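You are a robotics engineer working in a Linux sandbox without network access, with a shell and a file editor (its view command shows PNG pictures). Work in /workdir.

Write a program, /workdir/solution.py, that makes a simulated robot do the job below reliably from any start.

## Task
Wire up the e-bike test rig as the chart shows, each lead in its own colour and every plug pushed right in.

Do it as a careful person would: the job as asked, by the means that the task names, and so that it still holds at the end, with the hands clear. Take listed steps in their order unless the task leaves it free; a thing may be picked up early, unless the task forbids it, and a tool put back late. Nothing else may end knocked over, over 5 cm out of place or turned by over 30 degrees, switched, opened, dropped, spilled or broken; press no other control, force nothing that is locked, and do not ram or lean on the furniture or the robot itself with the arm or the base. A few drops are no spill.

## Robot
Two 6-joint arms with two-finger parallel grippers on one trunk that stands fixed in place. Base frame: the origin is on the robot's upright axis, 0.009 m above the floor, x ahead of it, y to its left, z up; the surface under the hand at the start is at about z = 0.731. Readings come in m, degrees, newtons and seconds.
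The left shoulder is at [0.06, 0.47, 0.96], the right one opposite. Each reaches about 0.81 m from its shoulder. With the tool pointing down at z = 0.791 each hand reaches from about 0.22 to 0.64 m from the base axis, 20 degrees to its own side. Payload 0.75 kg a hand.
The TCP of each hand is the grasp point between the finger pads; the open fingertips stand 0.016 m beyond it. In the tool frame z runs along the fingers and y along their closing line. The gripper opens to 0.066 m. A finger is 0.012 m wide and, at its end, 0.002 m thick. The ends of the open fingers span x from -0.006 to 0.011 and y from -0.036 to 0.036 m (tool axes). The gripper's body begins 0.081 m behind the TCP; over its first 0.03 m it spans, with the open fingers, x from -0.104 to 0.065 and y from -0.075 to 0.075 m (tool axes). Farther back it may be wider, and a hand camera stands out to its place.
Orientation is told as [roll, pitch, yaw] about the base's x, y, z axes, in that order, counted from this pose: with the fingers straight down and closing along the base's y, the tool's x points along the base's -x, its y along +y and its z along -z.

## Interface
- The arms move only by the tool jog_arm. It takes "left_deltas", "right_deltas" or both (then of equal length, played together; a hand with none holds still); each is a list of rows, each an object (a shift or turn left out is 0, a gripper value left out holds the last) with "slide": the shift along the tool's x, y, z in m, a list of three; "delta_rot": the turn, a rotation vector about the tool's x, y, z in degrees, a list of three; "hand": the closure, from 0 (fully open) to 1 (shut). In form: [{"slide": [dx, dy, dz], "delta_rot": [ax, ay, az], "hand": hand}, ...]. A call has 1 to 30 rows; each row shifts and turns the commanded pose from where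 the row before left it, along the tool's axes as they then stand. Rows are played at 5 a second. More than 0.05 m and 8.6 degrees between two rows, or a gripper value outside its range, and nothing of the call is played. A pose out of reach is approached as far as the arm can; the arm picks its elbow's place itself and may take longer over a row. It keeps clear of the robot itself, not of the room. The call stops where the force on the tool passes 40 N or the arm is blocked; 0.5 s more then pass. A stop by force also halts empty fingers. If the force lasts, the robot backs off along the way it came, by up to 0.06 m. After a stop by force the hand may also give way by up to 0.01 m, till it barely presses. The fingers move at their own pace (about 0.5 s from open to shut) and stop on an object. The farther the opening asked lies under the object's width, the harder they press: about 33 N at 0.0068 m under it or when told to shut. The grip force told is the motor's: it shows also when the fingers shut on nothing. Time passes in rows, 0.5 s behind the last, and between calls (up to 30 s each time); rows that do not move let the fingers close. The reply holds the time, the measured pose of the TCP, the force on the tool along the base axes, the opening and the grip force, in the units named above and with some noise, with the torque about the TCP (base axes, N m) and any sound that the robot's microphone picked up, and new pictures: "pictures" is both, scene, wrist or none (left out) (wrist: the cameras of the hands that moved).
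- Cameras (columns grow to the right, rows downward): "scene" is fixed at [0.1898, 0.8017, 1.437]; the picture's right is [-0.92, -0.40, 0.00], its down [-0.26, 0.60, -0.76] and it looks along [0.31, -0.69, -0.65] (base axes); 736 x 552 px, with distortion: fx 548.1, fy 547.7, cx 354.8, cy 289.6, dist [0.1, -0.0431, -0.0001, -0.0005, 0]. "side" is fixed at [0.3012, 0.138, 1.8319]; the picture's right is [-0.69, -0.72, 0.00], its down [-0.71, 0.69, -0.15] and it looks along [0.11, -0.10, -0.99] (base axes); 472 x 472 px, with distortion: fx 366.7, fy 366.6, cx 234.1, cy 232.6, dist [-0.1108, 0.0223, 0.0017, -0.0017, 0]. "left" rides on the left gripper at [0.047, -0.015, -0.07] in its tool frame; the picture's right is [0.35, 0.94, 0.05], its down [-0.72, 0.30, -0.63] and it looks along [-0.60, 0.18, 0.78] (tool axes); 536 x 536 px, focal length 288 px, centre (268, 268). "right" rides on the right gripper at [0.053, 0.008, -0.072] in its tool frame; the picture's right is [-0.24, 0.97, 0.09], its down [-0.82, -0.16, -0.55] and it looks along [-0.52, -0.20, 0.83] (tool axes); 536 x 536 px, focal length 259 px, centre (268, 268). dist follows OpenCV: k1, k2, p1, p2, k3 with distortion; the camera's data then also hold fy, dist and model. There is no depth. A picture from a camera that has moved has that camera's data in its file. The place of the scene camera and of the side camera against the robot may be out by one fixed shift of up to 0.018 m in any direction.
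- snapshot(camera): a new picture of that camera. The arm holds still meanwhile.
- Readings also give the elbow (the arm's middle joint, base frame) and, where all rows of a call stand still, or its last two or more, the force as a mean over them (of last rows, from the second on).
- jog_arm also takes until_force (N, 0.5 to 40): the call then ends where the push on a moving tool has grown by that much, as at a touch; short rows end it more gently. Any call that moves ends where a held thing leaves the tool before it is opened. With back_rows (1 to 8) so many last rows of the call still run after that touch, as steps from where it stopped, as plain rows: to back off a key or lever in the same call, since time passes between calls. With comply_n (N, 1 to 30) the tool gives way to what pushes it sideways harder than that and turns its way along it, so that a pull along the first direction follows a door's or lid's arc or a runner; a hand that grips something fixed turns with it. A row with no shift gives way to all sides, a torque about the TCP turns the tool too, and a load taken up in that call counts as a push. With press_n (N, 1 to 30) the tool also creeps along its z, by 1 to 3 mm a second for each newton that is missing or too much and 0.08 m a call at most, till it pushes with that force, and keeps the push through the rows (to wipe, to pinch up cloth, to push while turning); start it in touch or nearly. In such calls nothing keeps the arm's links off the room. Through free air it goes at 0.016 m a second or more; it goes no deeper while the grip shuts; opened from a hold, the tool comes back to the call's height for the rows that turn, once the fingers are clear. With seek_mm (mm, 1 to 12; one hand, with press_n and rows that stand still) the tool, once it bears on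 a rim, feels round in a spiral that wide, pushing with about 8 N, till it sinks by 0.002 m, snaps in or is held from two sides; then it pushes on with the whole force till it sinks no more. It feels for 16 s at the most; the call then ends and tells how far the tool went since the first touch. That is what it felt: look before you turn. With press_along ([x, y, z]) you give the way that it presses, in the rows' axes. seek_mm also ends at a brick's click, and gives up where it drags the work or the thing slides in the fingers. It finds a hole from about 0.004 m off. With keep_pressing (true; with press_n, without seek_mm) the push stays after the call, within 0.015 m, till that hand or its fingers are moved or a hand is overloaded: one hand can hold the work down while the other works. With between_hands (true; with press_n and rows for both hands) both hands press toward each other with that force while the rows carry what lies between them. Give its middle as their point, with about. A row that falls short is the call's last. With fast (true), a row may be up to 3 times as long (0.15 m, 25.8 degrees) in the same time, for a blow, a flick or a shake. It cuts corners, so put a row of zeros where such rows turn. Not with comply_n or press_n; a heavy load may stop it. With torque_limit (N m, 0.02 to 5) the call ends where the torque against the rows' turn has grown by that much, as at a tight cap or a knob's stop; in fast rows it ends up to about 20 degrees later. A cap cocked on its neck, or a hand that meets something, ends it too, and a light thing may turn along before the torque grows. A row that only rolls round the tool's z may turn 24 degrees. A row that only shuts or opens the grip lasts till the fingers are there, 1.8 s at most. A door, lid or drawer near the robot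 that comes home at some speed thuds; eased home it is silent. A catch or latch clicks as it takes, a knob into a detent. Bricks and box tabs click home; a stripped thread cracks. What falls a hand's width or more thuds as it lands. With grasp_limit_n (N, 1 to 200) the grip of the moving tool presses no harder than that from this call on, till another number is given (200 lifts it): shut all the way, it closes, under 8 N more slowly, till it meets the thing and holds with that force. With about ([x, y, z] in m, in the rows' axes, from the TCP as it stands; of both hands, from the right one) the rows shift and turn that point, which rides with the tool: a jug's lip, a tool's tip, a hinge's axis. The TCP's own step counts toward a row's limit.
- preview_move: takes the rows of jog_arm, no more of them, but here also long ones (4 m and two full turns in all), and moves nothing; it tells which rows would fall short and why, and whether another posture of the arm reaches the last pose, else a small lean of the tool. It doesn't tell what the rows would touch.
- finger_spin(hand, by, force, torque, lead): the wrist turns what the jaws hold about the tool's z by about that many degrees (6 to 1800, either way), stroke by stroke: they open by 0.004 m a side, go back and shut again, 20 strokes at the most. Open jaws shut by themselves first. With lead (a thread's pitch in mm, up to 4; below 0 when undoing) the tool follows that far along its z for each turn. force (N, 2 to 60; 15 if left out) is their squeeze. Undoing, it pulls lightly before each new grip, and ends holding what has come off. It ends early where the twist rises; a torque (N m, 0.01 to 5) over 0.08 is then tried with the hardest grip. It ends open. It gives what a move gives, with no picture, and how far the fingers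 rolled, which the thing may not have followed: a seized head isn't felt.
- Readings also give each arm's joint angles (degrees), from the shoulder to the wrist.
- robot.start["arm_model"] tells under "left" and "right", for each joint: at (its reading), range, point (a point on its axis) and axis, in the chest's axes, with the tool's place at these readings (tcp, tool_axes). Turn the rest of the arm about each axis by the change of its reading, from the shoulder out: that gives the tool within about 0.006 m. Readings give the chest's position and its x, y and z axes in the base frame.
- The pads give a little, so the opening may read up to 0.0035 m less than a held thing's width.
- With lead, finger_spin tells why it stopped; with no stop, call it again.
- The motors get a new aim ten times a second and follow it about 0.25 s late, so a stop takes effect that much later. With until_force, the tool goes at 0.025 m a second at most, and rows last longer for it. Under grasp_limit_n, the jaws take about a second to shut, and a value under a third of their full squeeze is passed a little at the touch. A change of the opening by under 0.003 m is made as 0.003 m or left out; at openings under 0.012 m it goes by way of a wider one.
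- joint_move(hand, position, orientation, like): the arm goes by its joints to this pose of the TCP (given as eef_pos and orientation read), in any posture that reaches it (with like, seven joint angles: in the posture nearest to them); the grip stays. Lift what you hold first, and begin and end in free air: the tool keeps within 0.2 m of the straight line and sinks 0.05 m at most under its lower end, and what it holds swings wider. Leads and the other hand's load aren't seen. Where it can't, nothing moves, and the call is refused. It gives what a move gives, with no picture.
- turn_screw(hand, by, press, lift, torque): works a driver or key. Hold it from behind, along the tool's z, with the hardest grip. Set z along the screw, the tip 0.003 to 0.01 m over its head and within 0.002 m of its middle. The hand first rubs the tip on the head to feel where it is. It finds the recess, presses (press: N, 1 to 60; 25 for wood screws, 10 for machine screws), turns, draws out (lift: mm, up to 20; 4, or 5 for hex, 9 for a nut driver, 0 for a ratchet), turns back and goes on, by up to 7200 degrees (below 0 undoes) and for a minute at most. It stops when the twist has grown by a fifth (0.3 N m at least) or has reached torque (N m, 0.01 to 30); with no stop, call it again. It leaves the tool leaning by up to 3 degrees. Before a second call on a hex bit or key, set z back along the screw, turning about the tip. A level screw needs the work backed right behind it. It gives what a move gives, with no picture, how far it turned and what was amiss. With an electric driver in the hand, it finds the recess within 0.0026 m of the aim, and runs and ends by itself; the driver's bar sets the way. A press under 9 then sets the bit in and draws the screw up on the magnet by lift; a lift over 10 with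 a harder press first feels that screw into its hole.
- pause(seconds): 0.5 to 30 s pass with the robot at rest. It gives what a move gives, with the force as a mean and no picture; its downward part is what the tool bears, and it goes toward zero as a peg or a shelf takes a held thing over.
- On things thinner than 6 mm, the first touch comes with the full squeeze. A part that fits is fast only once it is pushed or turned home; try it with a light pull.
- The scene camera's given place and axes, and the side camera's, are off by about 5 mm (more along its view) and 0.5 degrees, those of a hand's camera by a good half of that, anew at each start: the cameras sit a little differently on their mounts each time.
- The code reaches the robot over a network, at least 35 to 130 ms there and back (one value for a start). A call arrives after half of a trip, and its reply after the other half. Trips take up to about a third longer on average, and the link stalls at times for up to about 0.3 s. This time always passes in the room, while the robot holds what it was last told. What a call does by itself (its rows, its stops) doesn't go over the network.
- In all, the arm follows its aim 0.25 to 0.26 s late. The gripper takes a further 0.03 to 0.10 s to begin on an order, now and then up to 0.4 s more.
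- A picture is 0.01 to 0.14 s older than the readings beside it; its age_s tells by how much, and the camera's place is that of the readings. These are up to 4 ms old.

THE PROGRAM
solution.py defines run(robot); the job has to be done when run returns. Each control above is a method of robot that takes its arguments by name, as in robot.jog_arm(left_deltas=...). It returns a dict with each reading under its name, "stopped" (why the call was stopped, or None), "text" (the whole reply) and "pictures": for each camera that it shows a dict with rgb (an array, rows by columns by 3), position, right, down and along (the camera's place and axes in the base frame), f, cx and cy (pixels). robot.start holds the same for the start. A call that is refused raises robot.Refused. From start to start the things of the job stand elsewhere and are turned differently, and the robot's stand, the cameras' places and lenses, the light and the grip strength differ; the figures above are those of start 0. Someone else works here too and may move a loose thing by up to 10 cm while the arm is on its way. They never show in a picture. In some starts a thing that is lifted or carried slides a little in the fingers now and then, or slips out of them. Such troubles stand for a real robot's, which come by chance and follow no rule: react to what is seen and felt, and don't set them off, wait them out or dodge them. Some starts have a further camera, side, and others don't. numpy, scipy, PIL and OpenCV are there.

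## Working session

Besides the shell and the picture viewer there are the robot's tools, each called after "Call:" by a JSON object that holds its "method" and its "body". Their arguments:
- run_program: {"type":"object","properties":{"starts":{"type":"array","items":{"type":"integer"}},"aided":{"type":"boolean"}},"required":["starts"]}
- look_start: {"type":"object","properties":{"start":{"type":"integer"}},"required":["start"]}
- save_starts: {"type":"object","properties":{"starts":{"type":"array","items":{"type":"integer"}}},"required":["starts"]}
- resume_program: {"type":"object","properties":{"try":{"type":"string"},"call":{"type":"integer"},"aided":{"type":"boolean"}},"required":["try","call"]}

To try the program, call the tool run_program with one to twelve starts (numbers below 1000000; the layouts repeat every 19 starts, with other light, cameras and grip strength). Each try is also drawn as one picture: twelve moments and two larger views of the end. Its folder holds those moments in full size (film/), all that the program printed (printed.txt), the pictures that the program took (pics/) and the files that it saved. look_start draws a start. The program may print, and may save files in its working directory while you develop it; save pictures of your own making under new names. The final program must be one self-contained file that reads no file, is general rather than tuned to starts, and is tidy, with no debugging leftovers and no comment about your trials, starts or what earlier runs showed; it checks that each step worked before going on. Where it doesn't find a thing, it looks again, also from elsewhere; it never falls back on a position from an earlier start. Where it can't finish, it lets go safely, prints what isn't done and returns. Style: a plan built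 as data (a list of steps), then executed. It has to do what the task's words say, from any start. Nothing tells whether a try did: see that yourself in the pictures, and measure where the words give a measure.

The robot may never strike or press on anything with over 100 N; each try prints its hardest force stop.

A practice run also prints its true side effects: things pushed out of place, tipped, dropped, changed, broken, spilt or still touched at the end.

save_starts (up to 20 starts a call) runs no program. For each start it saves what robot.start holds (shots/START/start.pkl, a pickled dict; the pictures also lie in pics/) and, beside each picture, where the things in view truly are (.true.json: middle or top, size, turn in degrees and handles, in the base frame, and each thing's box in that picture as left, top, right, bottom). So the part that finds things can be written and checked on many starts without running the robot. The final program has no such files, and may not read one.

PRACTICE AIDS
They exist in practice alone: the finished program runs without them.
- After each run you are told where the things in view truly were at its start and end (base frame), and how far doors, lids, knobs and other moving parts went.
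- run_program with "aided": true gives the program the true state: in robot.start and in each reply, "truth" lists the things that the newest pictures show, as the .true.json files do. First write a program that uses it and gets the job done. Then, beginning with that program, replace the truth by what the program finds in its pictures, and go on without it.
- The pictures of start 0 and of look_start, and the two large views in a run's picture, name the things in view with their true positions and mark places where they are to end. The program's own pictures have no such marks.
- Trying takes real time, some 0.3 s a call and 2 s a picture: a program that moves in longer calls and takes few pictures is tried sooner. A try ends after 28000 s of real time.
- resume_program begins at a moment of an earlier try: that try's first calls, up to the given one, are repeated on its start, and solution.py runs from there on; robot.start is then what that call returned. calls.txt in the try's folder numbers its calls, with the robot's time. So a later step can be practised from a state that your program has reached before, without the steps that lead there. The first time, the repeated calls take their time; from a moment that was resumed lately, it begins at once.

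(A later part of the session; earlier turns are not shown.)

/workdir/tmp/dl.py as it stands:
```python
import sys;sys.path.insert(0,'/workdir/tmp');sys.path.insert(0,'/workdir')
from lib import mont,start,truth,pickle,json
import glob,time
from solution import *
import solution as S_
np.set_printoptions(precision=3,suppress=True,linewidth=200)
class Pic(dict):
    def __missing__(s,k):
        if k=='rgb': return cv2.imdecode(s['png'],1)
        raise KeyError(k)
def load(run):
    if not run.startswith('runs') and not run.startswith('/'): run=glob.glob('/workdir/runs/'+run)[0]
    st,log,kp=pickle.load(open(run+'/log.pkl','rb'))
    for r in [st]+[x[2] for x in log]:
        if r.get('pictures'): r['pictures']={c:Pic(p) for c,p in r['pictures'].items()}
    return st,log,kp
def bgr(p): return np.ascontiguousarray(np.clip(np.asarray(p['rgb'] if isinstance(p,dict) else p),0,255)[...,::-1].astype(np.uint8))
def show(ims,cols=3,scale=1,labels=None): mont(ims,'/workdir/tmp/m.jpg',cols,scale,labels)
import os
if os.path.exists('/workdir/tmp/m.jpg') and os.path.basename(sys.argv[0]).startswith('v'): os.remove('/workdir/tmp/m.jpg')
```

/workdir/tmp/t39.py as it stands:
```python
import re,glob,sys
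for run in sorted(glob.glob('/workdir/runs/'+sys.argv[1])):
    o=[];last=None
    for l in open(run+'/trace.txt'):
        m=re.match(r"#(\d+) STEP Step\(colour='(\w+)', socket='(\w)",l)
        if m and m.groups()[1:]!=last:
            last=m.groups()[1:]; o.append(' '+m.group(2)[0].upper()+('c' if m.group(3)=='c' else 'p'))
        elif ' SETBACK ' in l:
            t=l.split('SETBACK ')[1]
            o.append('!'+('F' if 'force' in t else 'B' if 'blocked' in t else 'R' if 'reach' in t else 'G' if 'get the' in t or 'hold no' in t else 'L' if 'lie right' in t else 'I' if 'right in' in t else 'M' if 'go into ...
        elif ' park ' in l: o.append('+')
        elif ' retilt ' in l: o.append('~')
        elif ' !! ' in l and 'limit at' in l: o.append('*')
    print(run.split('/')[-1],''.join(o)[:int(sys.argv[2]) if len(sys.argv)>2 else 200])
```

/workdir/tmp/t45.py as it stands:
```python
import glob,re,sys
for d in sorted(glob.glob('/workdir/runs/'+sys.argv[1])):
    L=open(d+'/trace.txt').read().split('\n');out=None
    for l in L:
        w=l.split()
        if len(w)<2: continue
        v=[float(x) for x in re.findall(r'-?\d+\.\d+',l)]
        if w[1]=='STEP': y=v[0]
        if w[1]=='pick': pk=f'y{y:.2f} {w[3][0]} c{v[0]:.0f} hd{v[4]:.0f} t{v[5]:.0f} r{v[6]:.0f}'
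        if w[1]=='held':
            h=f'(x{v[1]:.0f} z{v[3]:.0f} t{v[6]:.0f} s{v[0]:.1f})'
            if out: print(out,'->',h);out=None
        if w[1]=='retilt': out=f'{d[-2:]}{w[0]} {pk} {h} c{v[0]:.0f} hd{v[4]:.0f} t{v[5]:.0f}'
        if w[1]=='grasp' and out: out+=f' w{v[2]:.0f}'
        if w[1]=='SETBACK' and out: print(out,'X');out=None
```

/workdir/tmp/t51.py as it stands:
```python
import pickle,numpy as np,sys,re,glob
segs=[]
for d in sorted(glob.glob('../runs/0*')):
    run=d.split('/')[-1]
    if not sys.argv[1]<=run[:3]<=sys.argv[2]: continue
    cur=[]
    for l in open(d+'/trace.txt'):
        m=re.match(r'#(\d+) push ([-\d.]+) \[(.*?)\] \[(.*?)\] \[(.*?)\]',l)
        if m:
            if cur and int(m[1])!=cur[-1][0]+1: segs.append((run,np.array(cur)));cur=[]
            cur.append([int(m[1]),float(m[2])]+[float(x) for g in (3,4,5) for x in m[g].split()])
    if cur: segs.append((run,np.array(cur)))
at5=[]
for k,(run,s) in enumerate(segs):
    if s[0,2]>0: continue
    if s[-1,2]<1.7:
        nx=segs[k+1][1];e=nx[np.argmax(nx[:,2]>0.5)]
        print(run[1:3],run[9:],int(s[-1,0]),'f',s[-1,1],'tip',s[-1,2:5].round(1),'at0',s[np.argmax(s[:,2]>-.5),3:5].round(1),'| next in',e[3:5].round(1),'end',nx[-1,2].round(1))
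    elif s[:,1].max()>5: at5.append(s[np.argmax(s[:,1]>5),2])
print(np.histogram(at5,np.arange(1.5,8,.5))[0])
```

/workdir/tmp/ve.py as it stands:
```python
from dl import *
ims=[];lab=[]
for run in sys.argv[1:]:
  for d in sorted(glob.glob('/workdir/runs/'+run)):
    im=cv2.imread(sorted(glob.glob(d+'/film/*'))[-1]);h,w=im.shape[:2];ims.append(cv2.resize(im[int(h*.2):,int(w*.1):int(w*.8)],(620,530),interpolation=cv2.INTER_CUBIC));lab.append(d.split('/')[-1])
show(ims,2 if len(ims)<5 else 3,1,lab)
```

Call:
{"method": "run_program", "body": {"starts": [1037,16,13,20,28,1002,1030,114]}}

```text
start 1037: the program ran to its end; ended at 822 s after 562 calls; force stops 0; side effects: none; picture: runs/038_start1037/film.png
truly, at the start (base frame, m): yellow lead middle [0.602, 0.294, 0.751]; yellow plug middle [0.534, 0.395, 0.755], turned 27.0 degrees; yellow plug middle [0.577, 0.417, 0.755], turned -154.0 degrees; red lead middle [0.477, 0.203, 0.752]; red plug middle [0.431, 0.087, 0.755], turned 169.0 degrees; red plug middle [0.477, 0.078, 0.755], turned 169.0 degrees; purple lead middle [0.533, 0.101, 0.751]; purple plug middle [0.476, -0.01, 0.755], turned -16.0 degrees; purple plug middle [0.522, -0.023, 0.755], turned 163.0 degrees; green lead middle [0.396, 0.575, 0.751]; green plug middle [0.425, 0.697, 0.755], turned -24.0 degrees; green plug middle [0.468, 0.677, 0.755], turned -24.0 degrees; orange lead middle [0.501, 0.348, 0.752]; orange plug middle [0.465, 0.466, 0.755], turned -175.0 degrees; orange plug middle [0.513, 0.474, 0.755], turned -175.0 degrees; blue lead middle [0.594, 0.6, 0.751]
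truly, at the end (base frame, m): yellow lead middle [0.536, 0.496, 0.767]; yellow plug middle [0.646, 0.454, 0.782], turned 85.0 degrees; yellow plug middle [0.647, 0.538, 0.782], turned 90.0 degrees; red lead middle [0.553, 0.563, 0.773]; red plug middle [0.649, 0.709, 0.783], turned 151.0 degrees; red plug middle [0.645, 0.414, 0.783], turned 95.0 degrees; purple lead middle [0.546, 0.223, 0.787]; purple plug middle [0.641, 0.083, 0.782], turned 91.0 degrees; purple plug middle [0.645, 0.373, 0.783], turned -78.0 degrees; green lead middle [0.574, 0.48, 0.772]; green plug middle [0.644, 0.333, 0.783], turned -123.0 degrees; green plug middle [0.648, 0.623, 0.782], turned -89.0 degrees; orange lead middle [0.558, 0.149, 0.772]; orange plug middle [0.639, -0.001, 0.782], turned -92.0 degrees; orange plug middle [0.643, 0.293, 0.782], turned 84.0 degrees; blue lead middle [0.553, 0.204, 0.77]
12 of 12 plugs are right in.
real 1205 cpu 44 pics 104

start 16: the program ran to its end; ended at 1154 s after 700 calls; force stops 0; side effects: none; picture: runs/038_start16/film.png
truly, at the start (base frame, m): yellow lead middle [0.563, -0.388, 0.754]; yellow plug middle [0.51, -0.276, 0.756], turned 14.0 degrees; yellow plug middle [0.557, -0.262, 0.756], turned 15.0 degrees; red lead middle [0.439, -0.494, 0.752]; red plug middle [0.366, -0.595, 0.756], turned -25.0 degrees; red plug middle [0.41, -0.616, 0.756], turned 154.0 degrees; purple lead middle [0.571, -0.501, 0.754]; purple plug middle [0.524, -0.619, 0.756], turned -18.0 degrees; purple plug middle [0.565, -0.623, 0.756], turned -11.0 degrees; green lead middle [0.402, -0.051, 0.752]; green plug middle [0.366, 0.068, 0.756], turned 8.0 degrees; green plug middle [0.413, 0.073, 0.756], turned 7.0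 degrees; orange lead middle [0.442, -0.269, 0.752]; orange plug middle [0.478, -0.149, 0.756], turned 89.0 degrees; orange plug middle [0.521, -0.172, 0.756], turned 151.0 degrees; blue lead middle [0.51, -0.073, 0.752]
truly, at the end (base frame, m): yellow lead middle [0.507, -0.131, 0.763]; yellow plug middle [0.619, -0.174, 0.784], turned -76.0 degrees; yellow plug middle [0.621, -0.09, 0.783], turned 80.0 degrees; red lead middle [0.55, -0.067, 0.773]; red plug middle [0.623, 0.08, 0.783], turned -93.0 degrees; red plug middle [0.618, -0.214, 0.784], turned -115.0 degrees; purple lead middle [0.541, -0.399, 0.773]; purple plug middle [0.618, -0.255, 0.784], turned -67.0 degrees; purple plug middle [0.613, -0.544, 0.784], turned -84.0 degrees; green lead middle [0.546, -0.148, 0.775]; green plug middle [0.617, -0.294, 0.784], turned 179.0 degrees; green plug middle [0.622, -0.005, 0.784], turned 89.0 degrees; orange lead middle [0.52, -0.481, 0.764]; orange plug middle [0.616, -0.335, 0.783], turned 48.0 degrees; orange plug middle [0.611, -0.629, 0.784], turned -96.0 degrees; blue lead middle [0.503, -0.401, 0.764]
12 of 12 plugs are right in.
real 1576 cpu 104 pics 130

start 13: the program ran to its end; ended at 953 s after 672 calls; force stops 0; side effects: none; picture: runs/038_start13/film.png
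truly, at the start (base frame, m): yellow lead middle [0.532, -0.351, 0.752]; yellow plug middle [0.471, -0.242, 0.756], turned 19.0 degrees; yellow plug middle [0.517, -0.227, 0.756], turned 28.0 degrees; red lead middle [0.422, -0.444, 0.752]; red plug middle [0.397, -0.566, 0.756], turned 0.0 degrees; red plug middle [0.444, -0.567, 0.756], turned 180.0 degrees; purple lead middle [0.4, -0.515, 0.757]; purple plug middle [0.423, -0.635, 0.756], turned -6.0 degrees; purple plug middle [0.491, -0.595, 0.756], turned -143.0 degrees; green lead middle [0.445, -0.026, 0.752]; green plug middle [0.4, 0.091, 0.756], turned 12.0 degrees; green plug middle [0.447, 0.099, 0.756], turned 10.0 degrees; orange lead middle [0.5, -0.281, 0.754]; orange plug middle [0.462, -0.163, 0.756], turned 4.0 degrees; orange plug middle [0.51, -0.16, 0.756], turned -176.0 degrees; blue lead middle [0.576, -0.053, 0.752]
truly, at the end (base frame, m): yellow lead middle [0.517, -0.123, 0.763]; yellow plug middle [0.627, -0.165, 0.783], turned 54.0 degrees; yellow plug middle [0.63, -0.08, 0.784], turned 88.0 degrees; red lead middle [0.536, -0.058, 0.773]; red plug middle [0.626, -0.205, 0.784], turned 102.0 degrees; red plug middle [0.635, 0.089, 0.784], turned 91.0 degrees; purple lead middle [0.525, -0.39, 0.77]; purple plug middle [0.625, -0.246, 0.783], turned 17.0 degrees; purple plug middle [0.617, -0.535, 0.783], turned -88.0 degrees; green lead middle [0.531, -0.137, 0.771]; green plug middle [0.632, 0.004, 0.783], turned -89.0 degrees; green plug middle [0.624, -0.285, 0.784], turned 87.0 degrees; orange lead middle [0.528, -0.478, 0.765]; orange plug middle [0.614, -0.62, 0.784], turned -92.0 degrees; orange plug middle [0.623, -0.325, 0.783], turned -26.0 degrees; blue lead middle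 [0.506, -0.405, 0.777]
12 of 12 plugs are right in.
real 1335 cpu 49 pics 112

start 20: the program ran to its end; ended at 995 s after 613 calls; force stops 0; side effects: none; picture: runs/038_start20/film.png
truly, at the start (base frame, m): yellow lead middle [0.453, 0.178, 0.757]; yellow plug middle [0.461, 0.299, 0.755], turned -12.0 degrees; yellow plug middle [0.508, 0.288, 0.755], turned -12.0 degrees; red lead middle [0.485, 0.1, 0.753]; red plug middle [0.475, -0.015, 0.755], turned -161.0 degrees; red plug middle [0.526, -0.025, 0.755], turned -170.0 degrees; purple lead middle [0.51, -0.066, 0.755]; purple plug middle [0.518, -0.19, 0.755], turned 16.0 degrees; purple plug middle [0.565, -0.177, 0.755], turned 15.0 degrees; green lead middle [0.398, 0.478, 0.752]; green plug middle [0.325, 0.58, 0.755], turned 26.0 degrees; green plug middle [0.368, 0.6, 0.755], turned 25.0 degrees; orange lead middle [0.48, 0.097, 0.753]; orange plug middle [0.402, 0.198, 0.755], turned 25.0 degrees; orange plug middle [0.447, 0.214, 0.755], turned -155.0 degrees; blue lead middle [0.506, 0.463, 0.752]
truly, at the end (base frame, m): yellow lead middle [0.48, 0.366, 0.764]; yellow plug middle [0.593, 0.416, 0.783], turned -84.0 degrees; yellow plug middle [0.603, 0.331, 0.783], turned -43.0 degrees; red lead middle [0.496, 0.427, 0.77]; red plug middle [0.608, 0.292, 0.783], turned -89.0 degrees; red plug middle [0.573, 0.584, 0.783], turned 98.0 degrees; purple lead middle [0.535, 0.095, 0.765]; purple plug middle [0.648, -0.036, 0.783], turned -86.0 degrees; purple plug middle [0.613, 0.252, 0.783], turned 77.0 degrees; green lead middle [0.522, 0.34, 0.776]; green plug middle [0.618, 0.212, 0.783], turned -106.0 degrees; green plug middle [0.583, 0.5, 0.783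], turned 100.0 degrees; orange lead middle [0.548, 0.015, 0.771]; orange plug middle [0.623, 0.172, 0.783], turned -83.0 degrees; orange plug middle [0.658, -0.121, 0.784], turned 105.0 degrees; blue lead middle [0.607, 0.038, 0.777]
12 of 12 plugs are right in.
real 1357 cpu 66 pics 109

start 28: the program ran to its end; ended at 903 s after 598 calls; force stops 0; side effects: none; picture: runs/038_start28/film.png
truly, at the start (base frame, m): yellow lead middle [0.506, -0.441, 0.751]; yellow plug middle [0.488, -0.317, 0.754], turned -3.0 degrees; yellow plug middle [0.536, -0.32, 0.754], turned -4.0 degrees; red lead middle [0.387, -0.555, 0.75]; red plug middle [0.325, -0.663, 0.754], turned -19.0 degrees; red plug middle [0.37, -0.679, 0.754], turned 160.0 degrees; purple lead middle [0.522, -0.53, 0.751]; purple plug middle [0.479, -0.647, 0.754], turned -11.0 degrees; purple plug middle [0.525, -0.655, 0.754], turned -9.0 degrees; green lead middle [0.45, -0.048, 0.75]; green plug middle [0.395, 0.065, 0.754], turned 17.0 degrees; green plug middle [0.441, 0.077, 0.754], turned 15.0 degrees; orange lead middle [0.384, -0.36, 0.75]; orange plug middle [0.354, -0.239, 0.754], turned 4.0 degrees; orange plug middle [0.402, -0.236, 0.754], turned -178.0 degrees; blue lead middle [0.54, -0.015, 0.75]
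truly, at the end (base frame, m): yellow lead middle [0.49, -0.153, 0.761]; yellow plug middle [0.613, -0.114, 0.781], turned 83.0 degrees; yellow plug middle [0.605, -0.199, 0.781], turned -86.0 degrees; red lead middle [0.522, -0.08, 0.771]; red plug middle [0.602, -0.239, 0.782], turned -97.0 degrees; red plug middle [0.628, 0.055, 0.782], turned 82.0 degrees; purple lead middle [0.49, -0.416, 0.762]; purple plug middle [0.573, -0.567, 0.781], turned -105.0 degrees; purple plug middle [0.598, -0.279, 0.781], turned 94.0 degrees; green lead middle [0.517, -0.167, 0.767]; green plug middle [0.595, -0.318, 0.782], turned -92.0 degrees; green plug middle [0.62, -0.03, 0.781], turned -95.0 degrees; orange lead middle [0.503, -0.5, 0.774]; orange plug middle [0.565, -0.652, 0.782], turned -96.0 degrees; orange plug middle [0.591, -0.359, 0.782], turned -170.0 degrees; blue lead middle [0.481, -0.41, 0.766]
12 of 12 plugs are right in.
real 1372 cpu 60 pics 108

start 1002: the program ran to its end; ended at 839 s after 578 calls; force stops 0; side effects: none; picture: runs/038_start1002/film.png
truly, at the start (base frame, m): yellow lead middle [0.463, -0.027, 0.755]; yellow plug middle [0.481, 0.097, 0.754], turned -179.0 degrees; yellow plug middle [0.536, 0.077, 0.753], turned 159.0 degrees; red lead middle [0.447, -0.04, 0.753]; red plug middle [0.382, -0.148, 0.753], turned 163.0 degrees; red plug middle [0.437, -0.167, 0.754], turned 168.0 degrees; purple lead middle [0.473, -0.097, 0.752]; purple plug middle [0.5, -0.223, 0.753], turned -157.0 degrees; purple plug middle [0.561, -0.187, 0.753], turned -149.0 degrees; green lead middle [0.389, 0.386, 0.75]; green plug middle [0.362, 0.508, 0.753], turned 3.0 degrees; green plug middle [0.41, 0.51, 0.753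], turned 2.0 degrees; orange lead middle [0.445, 0.086, 0.751]; orange plug middle [0.445, 0.211, 0.753], turned 169.0 degrees; orange plug middle [0.492, 0.201, 0.753], turned 169.0 degrees; blue lead middle [0.566, 0.374, 0.75]
truly, at the end (base frame, m): yellow lead middle [0.492, 0.28, 0.772]; yellow plug middle [0.608, 0.226, 0.781], turned 89.0 degrees; yellow plug middle [0.608, 0.311, 0.781], turned 91.0 degrees; red lead middle [0.512, 0.335, 0.77]; red plug middle [0.609, 0.186, 0.781], turned 73.0 degrees; red plug middle [0.608, 0.48, 0.781], turned -85.0 degrees; purple lead middle [0.513, 0.0, 0.765]; purple plug middle [0.609, -0.144, 0.781], turned 83.0 degrees; purple plug middle [0.609, 0.146, 0.781], turned -90.0 degrees; green lead middle [0.517, 0.248, 0.77]; green plug middle [0.609, 0.106, 0.781], turned -90.0 degrees; green plug middle [0.609, 0.396, 0.781], turned 89.0 degrees; orange lead middle [0.518, -0.081, 0.771]; orange plug middle [0.609, 0.066, 0.781], turned 176.0 degrees; orange plug middle [0.609, -0.229, 0.782], turned 154.0 degrees; blue lead middle [0.49, -0.019, 0.759]
12 of 12 plugs are right in.
real 1249 cpu 44 pics 113

start 1030: the program ran to its end; ended at 902 s after 620 calls; force stops 0; side effects: none; picture: runs/038_start1030/film.png
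truly, at the start (base frame, m): yellow lead middle [0.506, -0.243, 0.749]; yellow plug middle [0.541, -0.123, 0.753], turned 153.0 degrees; yellow plug middle [0.584, -0.145, 0.753], turned 151.0 degrees; red lead middle [0.383, -0.433, 0.75]; red plug middle [0.41, -0.554, 0.753], turned -156.0 degrees; red plug middle [0.454, -0.537, 0.753], turned -156.0 degrees; purple lead middle [0.582, -0.516, 0.749]; purple plug middle [0.522, -0.625, 0.753], turned -19.0 degrees; purple plug middle [0.567, -0.641, 0.753], turned 161.0 degrees; green lead middle [0.368, -0.022, 0.749]; green plug middle [0.38, 0.103, 0.753], turned -16.0 degrees; green plug middle [0.426, 0.089, 0.753], turned -16.0 degrees; orange lead middle [0.362, -0.299, 0.75]; orange plug middle [0.391, -0.177, 0.753], turned 157.0 degrees; orange plug middle [0.435, -0.197, 0.753], turned 157.0 degrees; blue lead middle [0.474, -0.101, 0.749]
truly, at the end (base frame, m): yellow lead middle [0.505, -0.1, 0.76]; yellow plug middle [0.617, -0.14, 0.78], turned 74.0 degrees; yellow plug middle [0.617, -0.056, 0.78], turned 91.0 degrees; red lead middle [0.527, -0.032, 0.766]; red plug middle [0.617, 0.114, 0.78], turned -90.0 degrees; red plug middle [0.617, -0.18, 0.78], turned -104.0 degrees; purple lead middle [0.52, -0.367, 0.774]; purple plug middle [0.617, -0.51, 0.78], turned 90.0 degrees; purple plug middle [0.617, -0.221, 0.781], turned -74.0 degrees; green lead middle [0.52, -0.116, 0.77]; green plug middle [0.617, 0.029, 0.78], turned -86.0 degrees; green plug middle [0.616, -0.26, 0.782], turned 155.0 degrees; orange lead middle [0.528, -0.449, 0.769]; orange plug middle [0.617, -0.596, 0.781], turned -90.0 degrees; orange plug middle [0.617, -0.301, 0.781], turned -91.0 degrees; blue lead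 middle [0.509, -0.372, 0.767]
12 of 12 plugs are right in.
real 1306 cpu 55 pics 110

start 114: the program ran to its end; ended at 856 s after 616 calls; force stops 0; side effects: none; picture: runs/038_start114/film.png
truly, at the start (base frame, m): yellow lead middle [0.545, 0.291, 0.764]; yellow plug middle [0.55, 0.417, 0.754], turned -4.0 degrees; yellow plug middle [0.598, 0.398, 0.754], turned -26.0 degrees; red lead middle [0.49, 0.181, 0.753]; red plug middle [0.419, 0.075, 0.755], turned 156.0 degrees; red plug middle [0.464, 0.063, 0.755], turned 158.0 degrees; purple lead middle [0.531, 0.13, 0.753]; purple plug middle [0.499, 0.01, 0.755], turned 173.0 degrees; purple plug middle [0.548, 0.005, 0.755], turned -1.0 degrees; green lead middle [0.392, 0.614, 0.748]; green plug middle [0.432, 0.733, 0.754], turned -30.0 degrees; green plug middle [0.473, 0.709, 0.754], turned -30.0 degrees; orange lead middle [0.405, 0.398, 0.751]; orange plug middle [0.42, 0.522, 0.755], turned -18.0 degrees; orange plug middle [0.465, 0.507, 0.755], turned -14.0 degrees; blue lead middle [0.557, 0.637, 0.751]
truly, at the end (base frame, m): yellow lead middle [0.548, 0.541, 0.764]; yellow plug middle [0.669, 0.582, 0.782], turned -92.0 degrees; yellow plug middle [0.665, 0.497, 0.782], turned -93.0 degrees; red lead middle [0.599, 0.608, 0.772]; red plug middle [0.677, 0.751, 0.782], turned 109.0 degrees; red plug middle [0.663, 0.458, 0.782], turned 84.0 degrees; purple lead middle [0.584, 0.275, 0.767]; purple plug middle [0.66, 0.417, 0.783], turned -72.0 degrees; purple plug middle [0.648, 0.128, 0.782], turned 88.0 degrees; green lead middle [0.576, 0.523, 0.775]; green plug middle [0.66, 0.377, 0.783], turned -93.0 degrees; green plug middle [0.673, 0.666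, 0.782], turned -92.0 degrees; orange lead middle [0.558, 0.194, 0.764]; orange plug middle [0.658, 0.337, 0.782], turned -90.0 degrees; orange plug middle [0.644, 0.042, 0.782], turned -94.0 degrees; blue lead middle [0.633, 0.21, 0.771]
12 of 12 plugs are right in.
real 1243 cpu 47 pics 110
```

```bash
cd /workdir/tmp && python3 t39.py '035*' 500; python3 t45.py '035*' | head -30; grep -c resync ../runs/035*/trace.txt | cut -d_ -f2 | tr '\n' ' '; python3 t51.py 035 035
```

```text
[0 0 0 0 0 0 0 0 0 0 0 0]
grep: ../runs/035*/trace.txt: No such file or directory
```

```bash
cd /workdir && cp -r src tmp/src_038 && cd tmp && python3 t39.py '038*' 500 | head -30; python3 t45.py '038*' | head -30; grep -c resync ../runs/038*/trace.txt; python3 t51.py 038 038 | head -30; python3 ve.py '038*' | head
```

```text
038_start1002  Yc Yp Bc Bp!I201 Rc Rp Pp Pc Oc!?392 Op Gp Gc
038_start1030  Bc Bp Yc Yp!R162 Pp Pc Rc Rp~~!R363+~ Oc Op Gp Gc!I596
038_start1037  Bc Bp Oc Op+ Yc Yp Gp Gc Rc Rp Pp Pc
038_start114  Yc!I63 Yp Bc Bp Rc Rp Pp Pc Oc Op Gp Gc
038_start13  Oc Op Yc Yp Bc+ Bp Gp~ Gc Rc Rp~ Pp Pc
038_start16  Oc Op Yc Yp Bc Bp Rc Rp++!?366+!?399+!?432+~ Pp Pc Gp Gc
038_start20  Bc Bp Yc Yp Rc Rp Pp+~~ Pc Oc Op~~ Gp Gc
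038_start28  Yc Yp Pp Pc Bc+ Bp Gp Gc Rc Rp+~ Oc!G503 Op
30#341 y0.35 l c13 hd99 t0 r-9 (x-2 z6 t-5 s0.7) c5 hd0 t31 w11 -> (x-3 z4 t20 s0.8)
30#353 y0.35 l c13 hd99 t0 r-9 (x-3 z4 t20 s0.8) c5 hd0 t31 w11 -> (x-3 z4 t22 s0.8)
30#381 y0.35 l c6 hd69 t19 r-9 (x4 z13 t15 s1.0) c5 hd0 t31 w11 -> (x4 z13 t22 s0.9)
13#311 y0.27 l c17 hd101 t12 r0 (x0 z14 t11 s0.7) c23 hd-29 t38 w11 -> (x-2 z14 t31 s0.9)
13#455 y0.35 l c8 hd78 t12 r-9 (x3 z11 t10 s0.8) c7 hd-29 t38 w11 -> (x1 z12 t31 s0.9)
16#465 y0.35 l c21 hd98 t0 r-18 (x-2 z13 t1 s0.8) c11 hd0 t38 w12 -> (x-3 z11 t33 s1.0)
20#317 y-0.27 r c15 hd-74 t12 r9 (x1 z10 t13 s0.8) c19 hd0 t38 w11 -> (x-2 z12 t26 s1.0)
20#329 y-0.27 r c15 hd-74 t12 r9 (x-2 z12 t26 s1.0) c19 hd0 t38 w11 -> (x-1 z11 t30 s0.9)
20#467 y-0.35 r c10 hd-82 t0 r9 (x-4 z12 t-2 s0.7) c7 hd0 t38 w11 -> (x-2 z7 t22 s1.0)
20#480 y-0.35 r c10 hd-82 t0 r9 (x-2 z7 t22 s1.0) c7 hd0 t38 w11 -> (x-2 z7 t25 s1.0)
28#449 y0.35 l c12 hd87 t0 r-9 (x3 z7 t-0 s0.7) c9 hd-29 t38 w11 -> (x-0 z10 t27 s0.9)
../runs/038_start1002/trace.txt:0
../runs/038_start1030/trace.txt:0
../runs/038_start1037/trace.txt:1
../runs/038_start114/trace.txt:0
../runs/038_start13/trace.txt:0
../runs/038_start16/trace.txt:2
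../runs/038_start20/trace.txt:2
../runs/038_start28/trace.txt:0
38 1037 44 f 0.0 tip [-6.5  0.   3.7] at0 [ 0.5 -3.5] | next in [-0.3 -2.7] end 10.7
38 114 282 f 6.952 tip [ 1.6 -0.6 -0.3] at0 [-0.6  1.6] | next in [ 0.2 -1.6] end 10.7
38 114 531 f 7.2 tip [ 1.5  0.2 -0.4] at0 [2.3 0.3] | next in [ 0.8 -2.4] end 10.6
38 13 546 f 7.557 tip [ 1.2 -0.3 -0.1] at0 [1.3 4.3] | next in [-1.5 -2.2] end 10.4
38 13 619 f 7.2 tip [ 1.6  1.9 -0.8] at0 [0.2 0.8] | next in [-0.9  0.6] end 10.3
[ 4 15 17 22 11  8 12  4  3  0  0  0]
```

```bash
cd /workdir && cat mk.sh; cat tmp/dev_head* tmp/dev_tail* tmp/full.py | head -120; wc -l src/*; cat tmp/ve.py
```

```text
#!/bin/bash
# usage: mk.sh extra files...
cd /workdir; cat src/00_head.py tmp/dev_head.py $(ls src/[1-9]*.py) "$@" tmp/dev_tail.py > solution.py; python3 -c "import solution"

import pickle as _pickle, time as _time
MMDEG = np.array([1e3, 1e3, 1e3, 57.3, 57.3, 57.3])
_LOG = []
_TRACE = [None]
_T0 = _time.time()
def trace(*a):
    def f(x):
        if isinstance(x, np.ndarray): return '[' + ' '.join(f'{v:.2f}' for v in x.ravel()) + ']'
        if isinstance(x, float): return f'{x:.3f}'
        return str(x)
    print(f'#{len(_LOG)}', *map(f, a), file=_TRACE[0], flush=True)
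def _strip(r):
    return {k: ({c: {a: b for a, b in p.items() if a != 'rgb'} | {'png': cv2.imencode('.png', p['rgb'], [cv2.IMWRITE_PNG_COMPRESSION, 1])[1]} for c, p in v.items()} if k == 'pictures' else v) for k, v in r.items()}
_KEEP = {}
def keep(name, value):
    _KEEP[name, len(_LOG)] = value
class _Rec:
    def __init__(s, robot):
        s._r = robot; s.start = robot.start; s.Refused = robot.Refused
    def __getattr__(s, n):
        def call(**k):
            r = getattr(s._r, n)(**k)
            _LOG.append((n, k, _strip(r), _time.time() - _T0))
            ex = [l for l in r['text'].split('\n') if not l.startswith(('time', 'left_', 'right_', 'chest', 'left joints', 'right joints', 'taken', 'stops so far'))]
            if ex: trace('!!', r.get('time'), *ex)
            return r
        return call
def save_state(cell, **more):
    d = {a.side: dict(rig=(a.rig.p, a.rig.R), seat=(a.seat.p, a.seat.R), command=(a.command.p, a.command.R), zeros=a.zeros, sag=a.sag, spread=a.spread, way=a.way, astray=a.astray, slack=dict(a.slack.__dict__), palette=dict(a.palette.__dict__)) for a in cell.arms}
    keep('state', _pickle.dumps((d, (dict(cell.filled), dict(cell.hints)), {k: tuple(v) if isinstance(v, tuple) else v for k, v in more.items()})))
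def load_state(robot, blob):
    d, filled, more = _pickle.loads(blob)
    robot.start = dict(robot.start); robot.start['pictures'] = {s: dict(position=[0, 0, 0], right=X, down=Y, along=Z) for s in ('left', 'right')}
    cell = Cell(robot); cell.filled, cell.hints = filled
    for a in cell.arms:
        for k, v in d[a.side].items():
            if k in ('slack', 'palette'): getattr(a, k).__dict__.update(v)
            else: setattr(a, k, Pose(*v) if isinstance(v, tuple) else v)
    cell.marks = controller_marks() + socket_marks() + [m for n, y in zip(PORT_NAMES, BLOCK_Y) for m in label_marks(n, y, 2)]
    return cell, more

_run = run
def run(robot):
    _TRACE[0] = open('trace.txt', 'w')
    try:
        _run(_Rec(robot))
    finally:
        _pickle.dump((_strip(robot.start), _LOG, _KEEP), open('log.pkl', 'wb'))
        print('real', round(_time.time() - _T0), 'cpu', round(_time.process_time()), 'pics', sum(len(x[2].get('pictures') or {}) for x in _LOG))

_co=carry_out
def carry_out(cell,step,*a):
    save_state(cell);return _co(cell,step,*a)
    22 src/00_head.py
   104 src/10_geom.py
   138 src/20_print.py
    81 src/30_rig.py
    61 src/35_chart.py
   285 src/40_plugs.py
   309 src/50_arm.py
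   298 src/60_cell.py
   176 src/70_pick.py
   181 src/80_insert.py
   218 src/85_park.py
   231 src/90_plan.py
  2104 total
from dl import *
ims=[];lab=[]
for run in sys.argv[1:]:
  for d in sorted(glob.glob('/workdir/runs/'+run)):
    im=cv2.imread(sorted(glob.glob(d+'/film/*'))[-1]);h,w=im.shape[:2];ims.append(cv2.resize(im[int(h*.2):,int(w*.1):int(w*.8)],(620,530),interpolation=cv2.INTER_CUBIC));lab.append(d.split('/')[-1])
show(ims,2 if len(ims)<5 else 3,1,lab)
```

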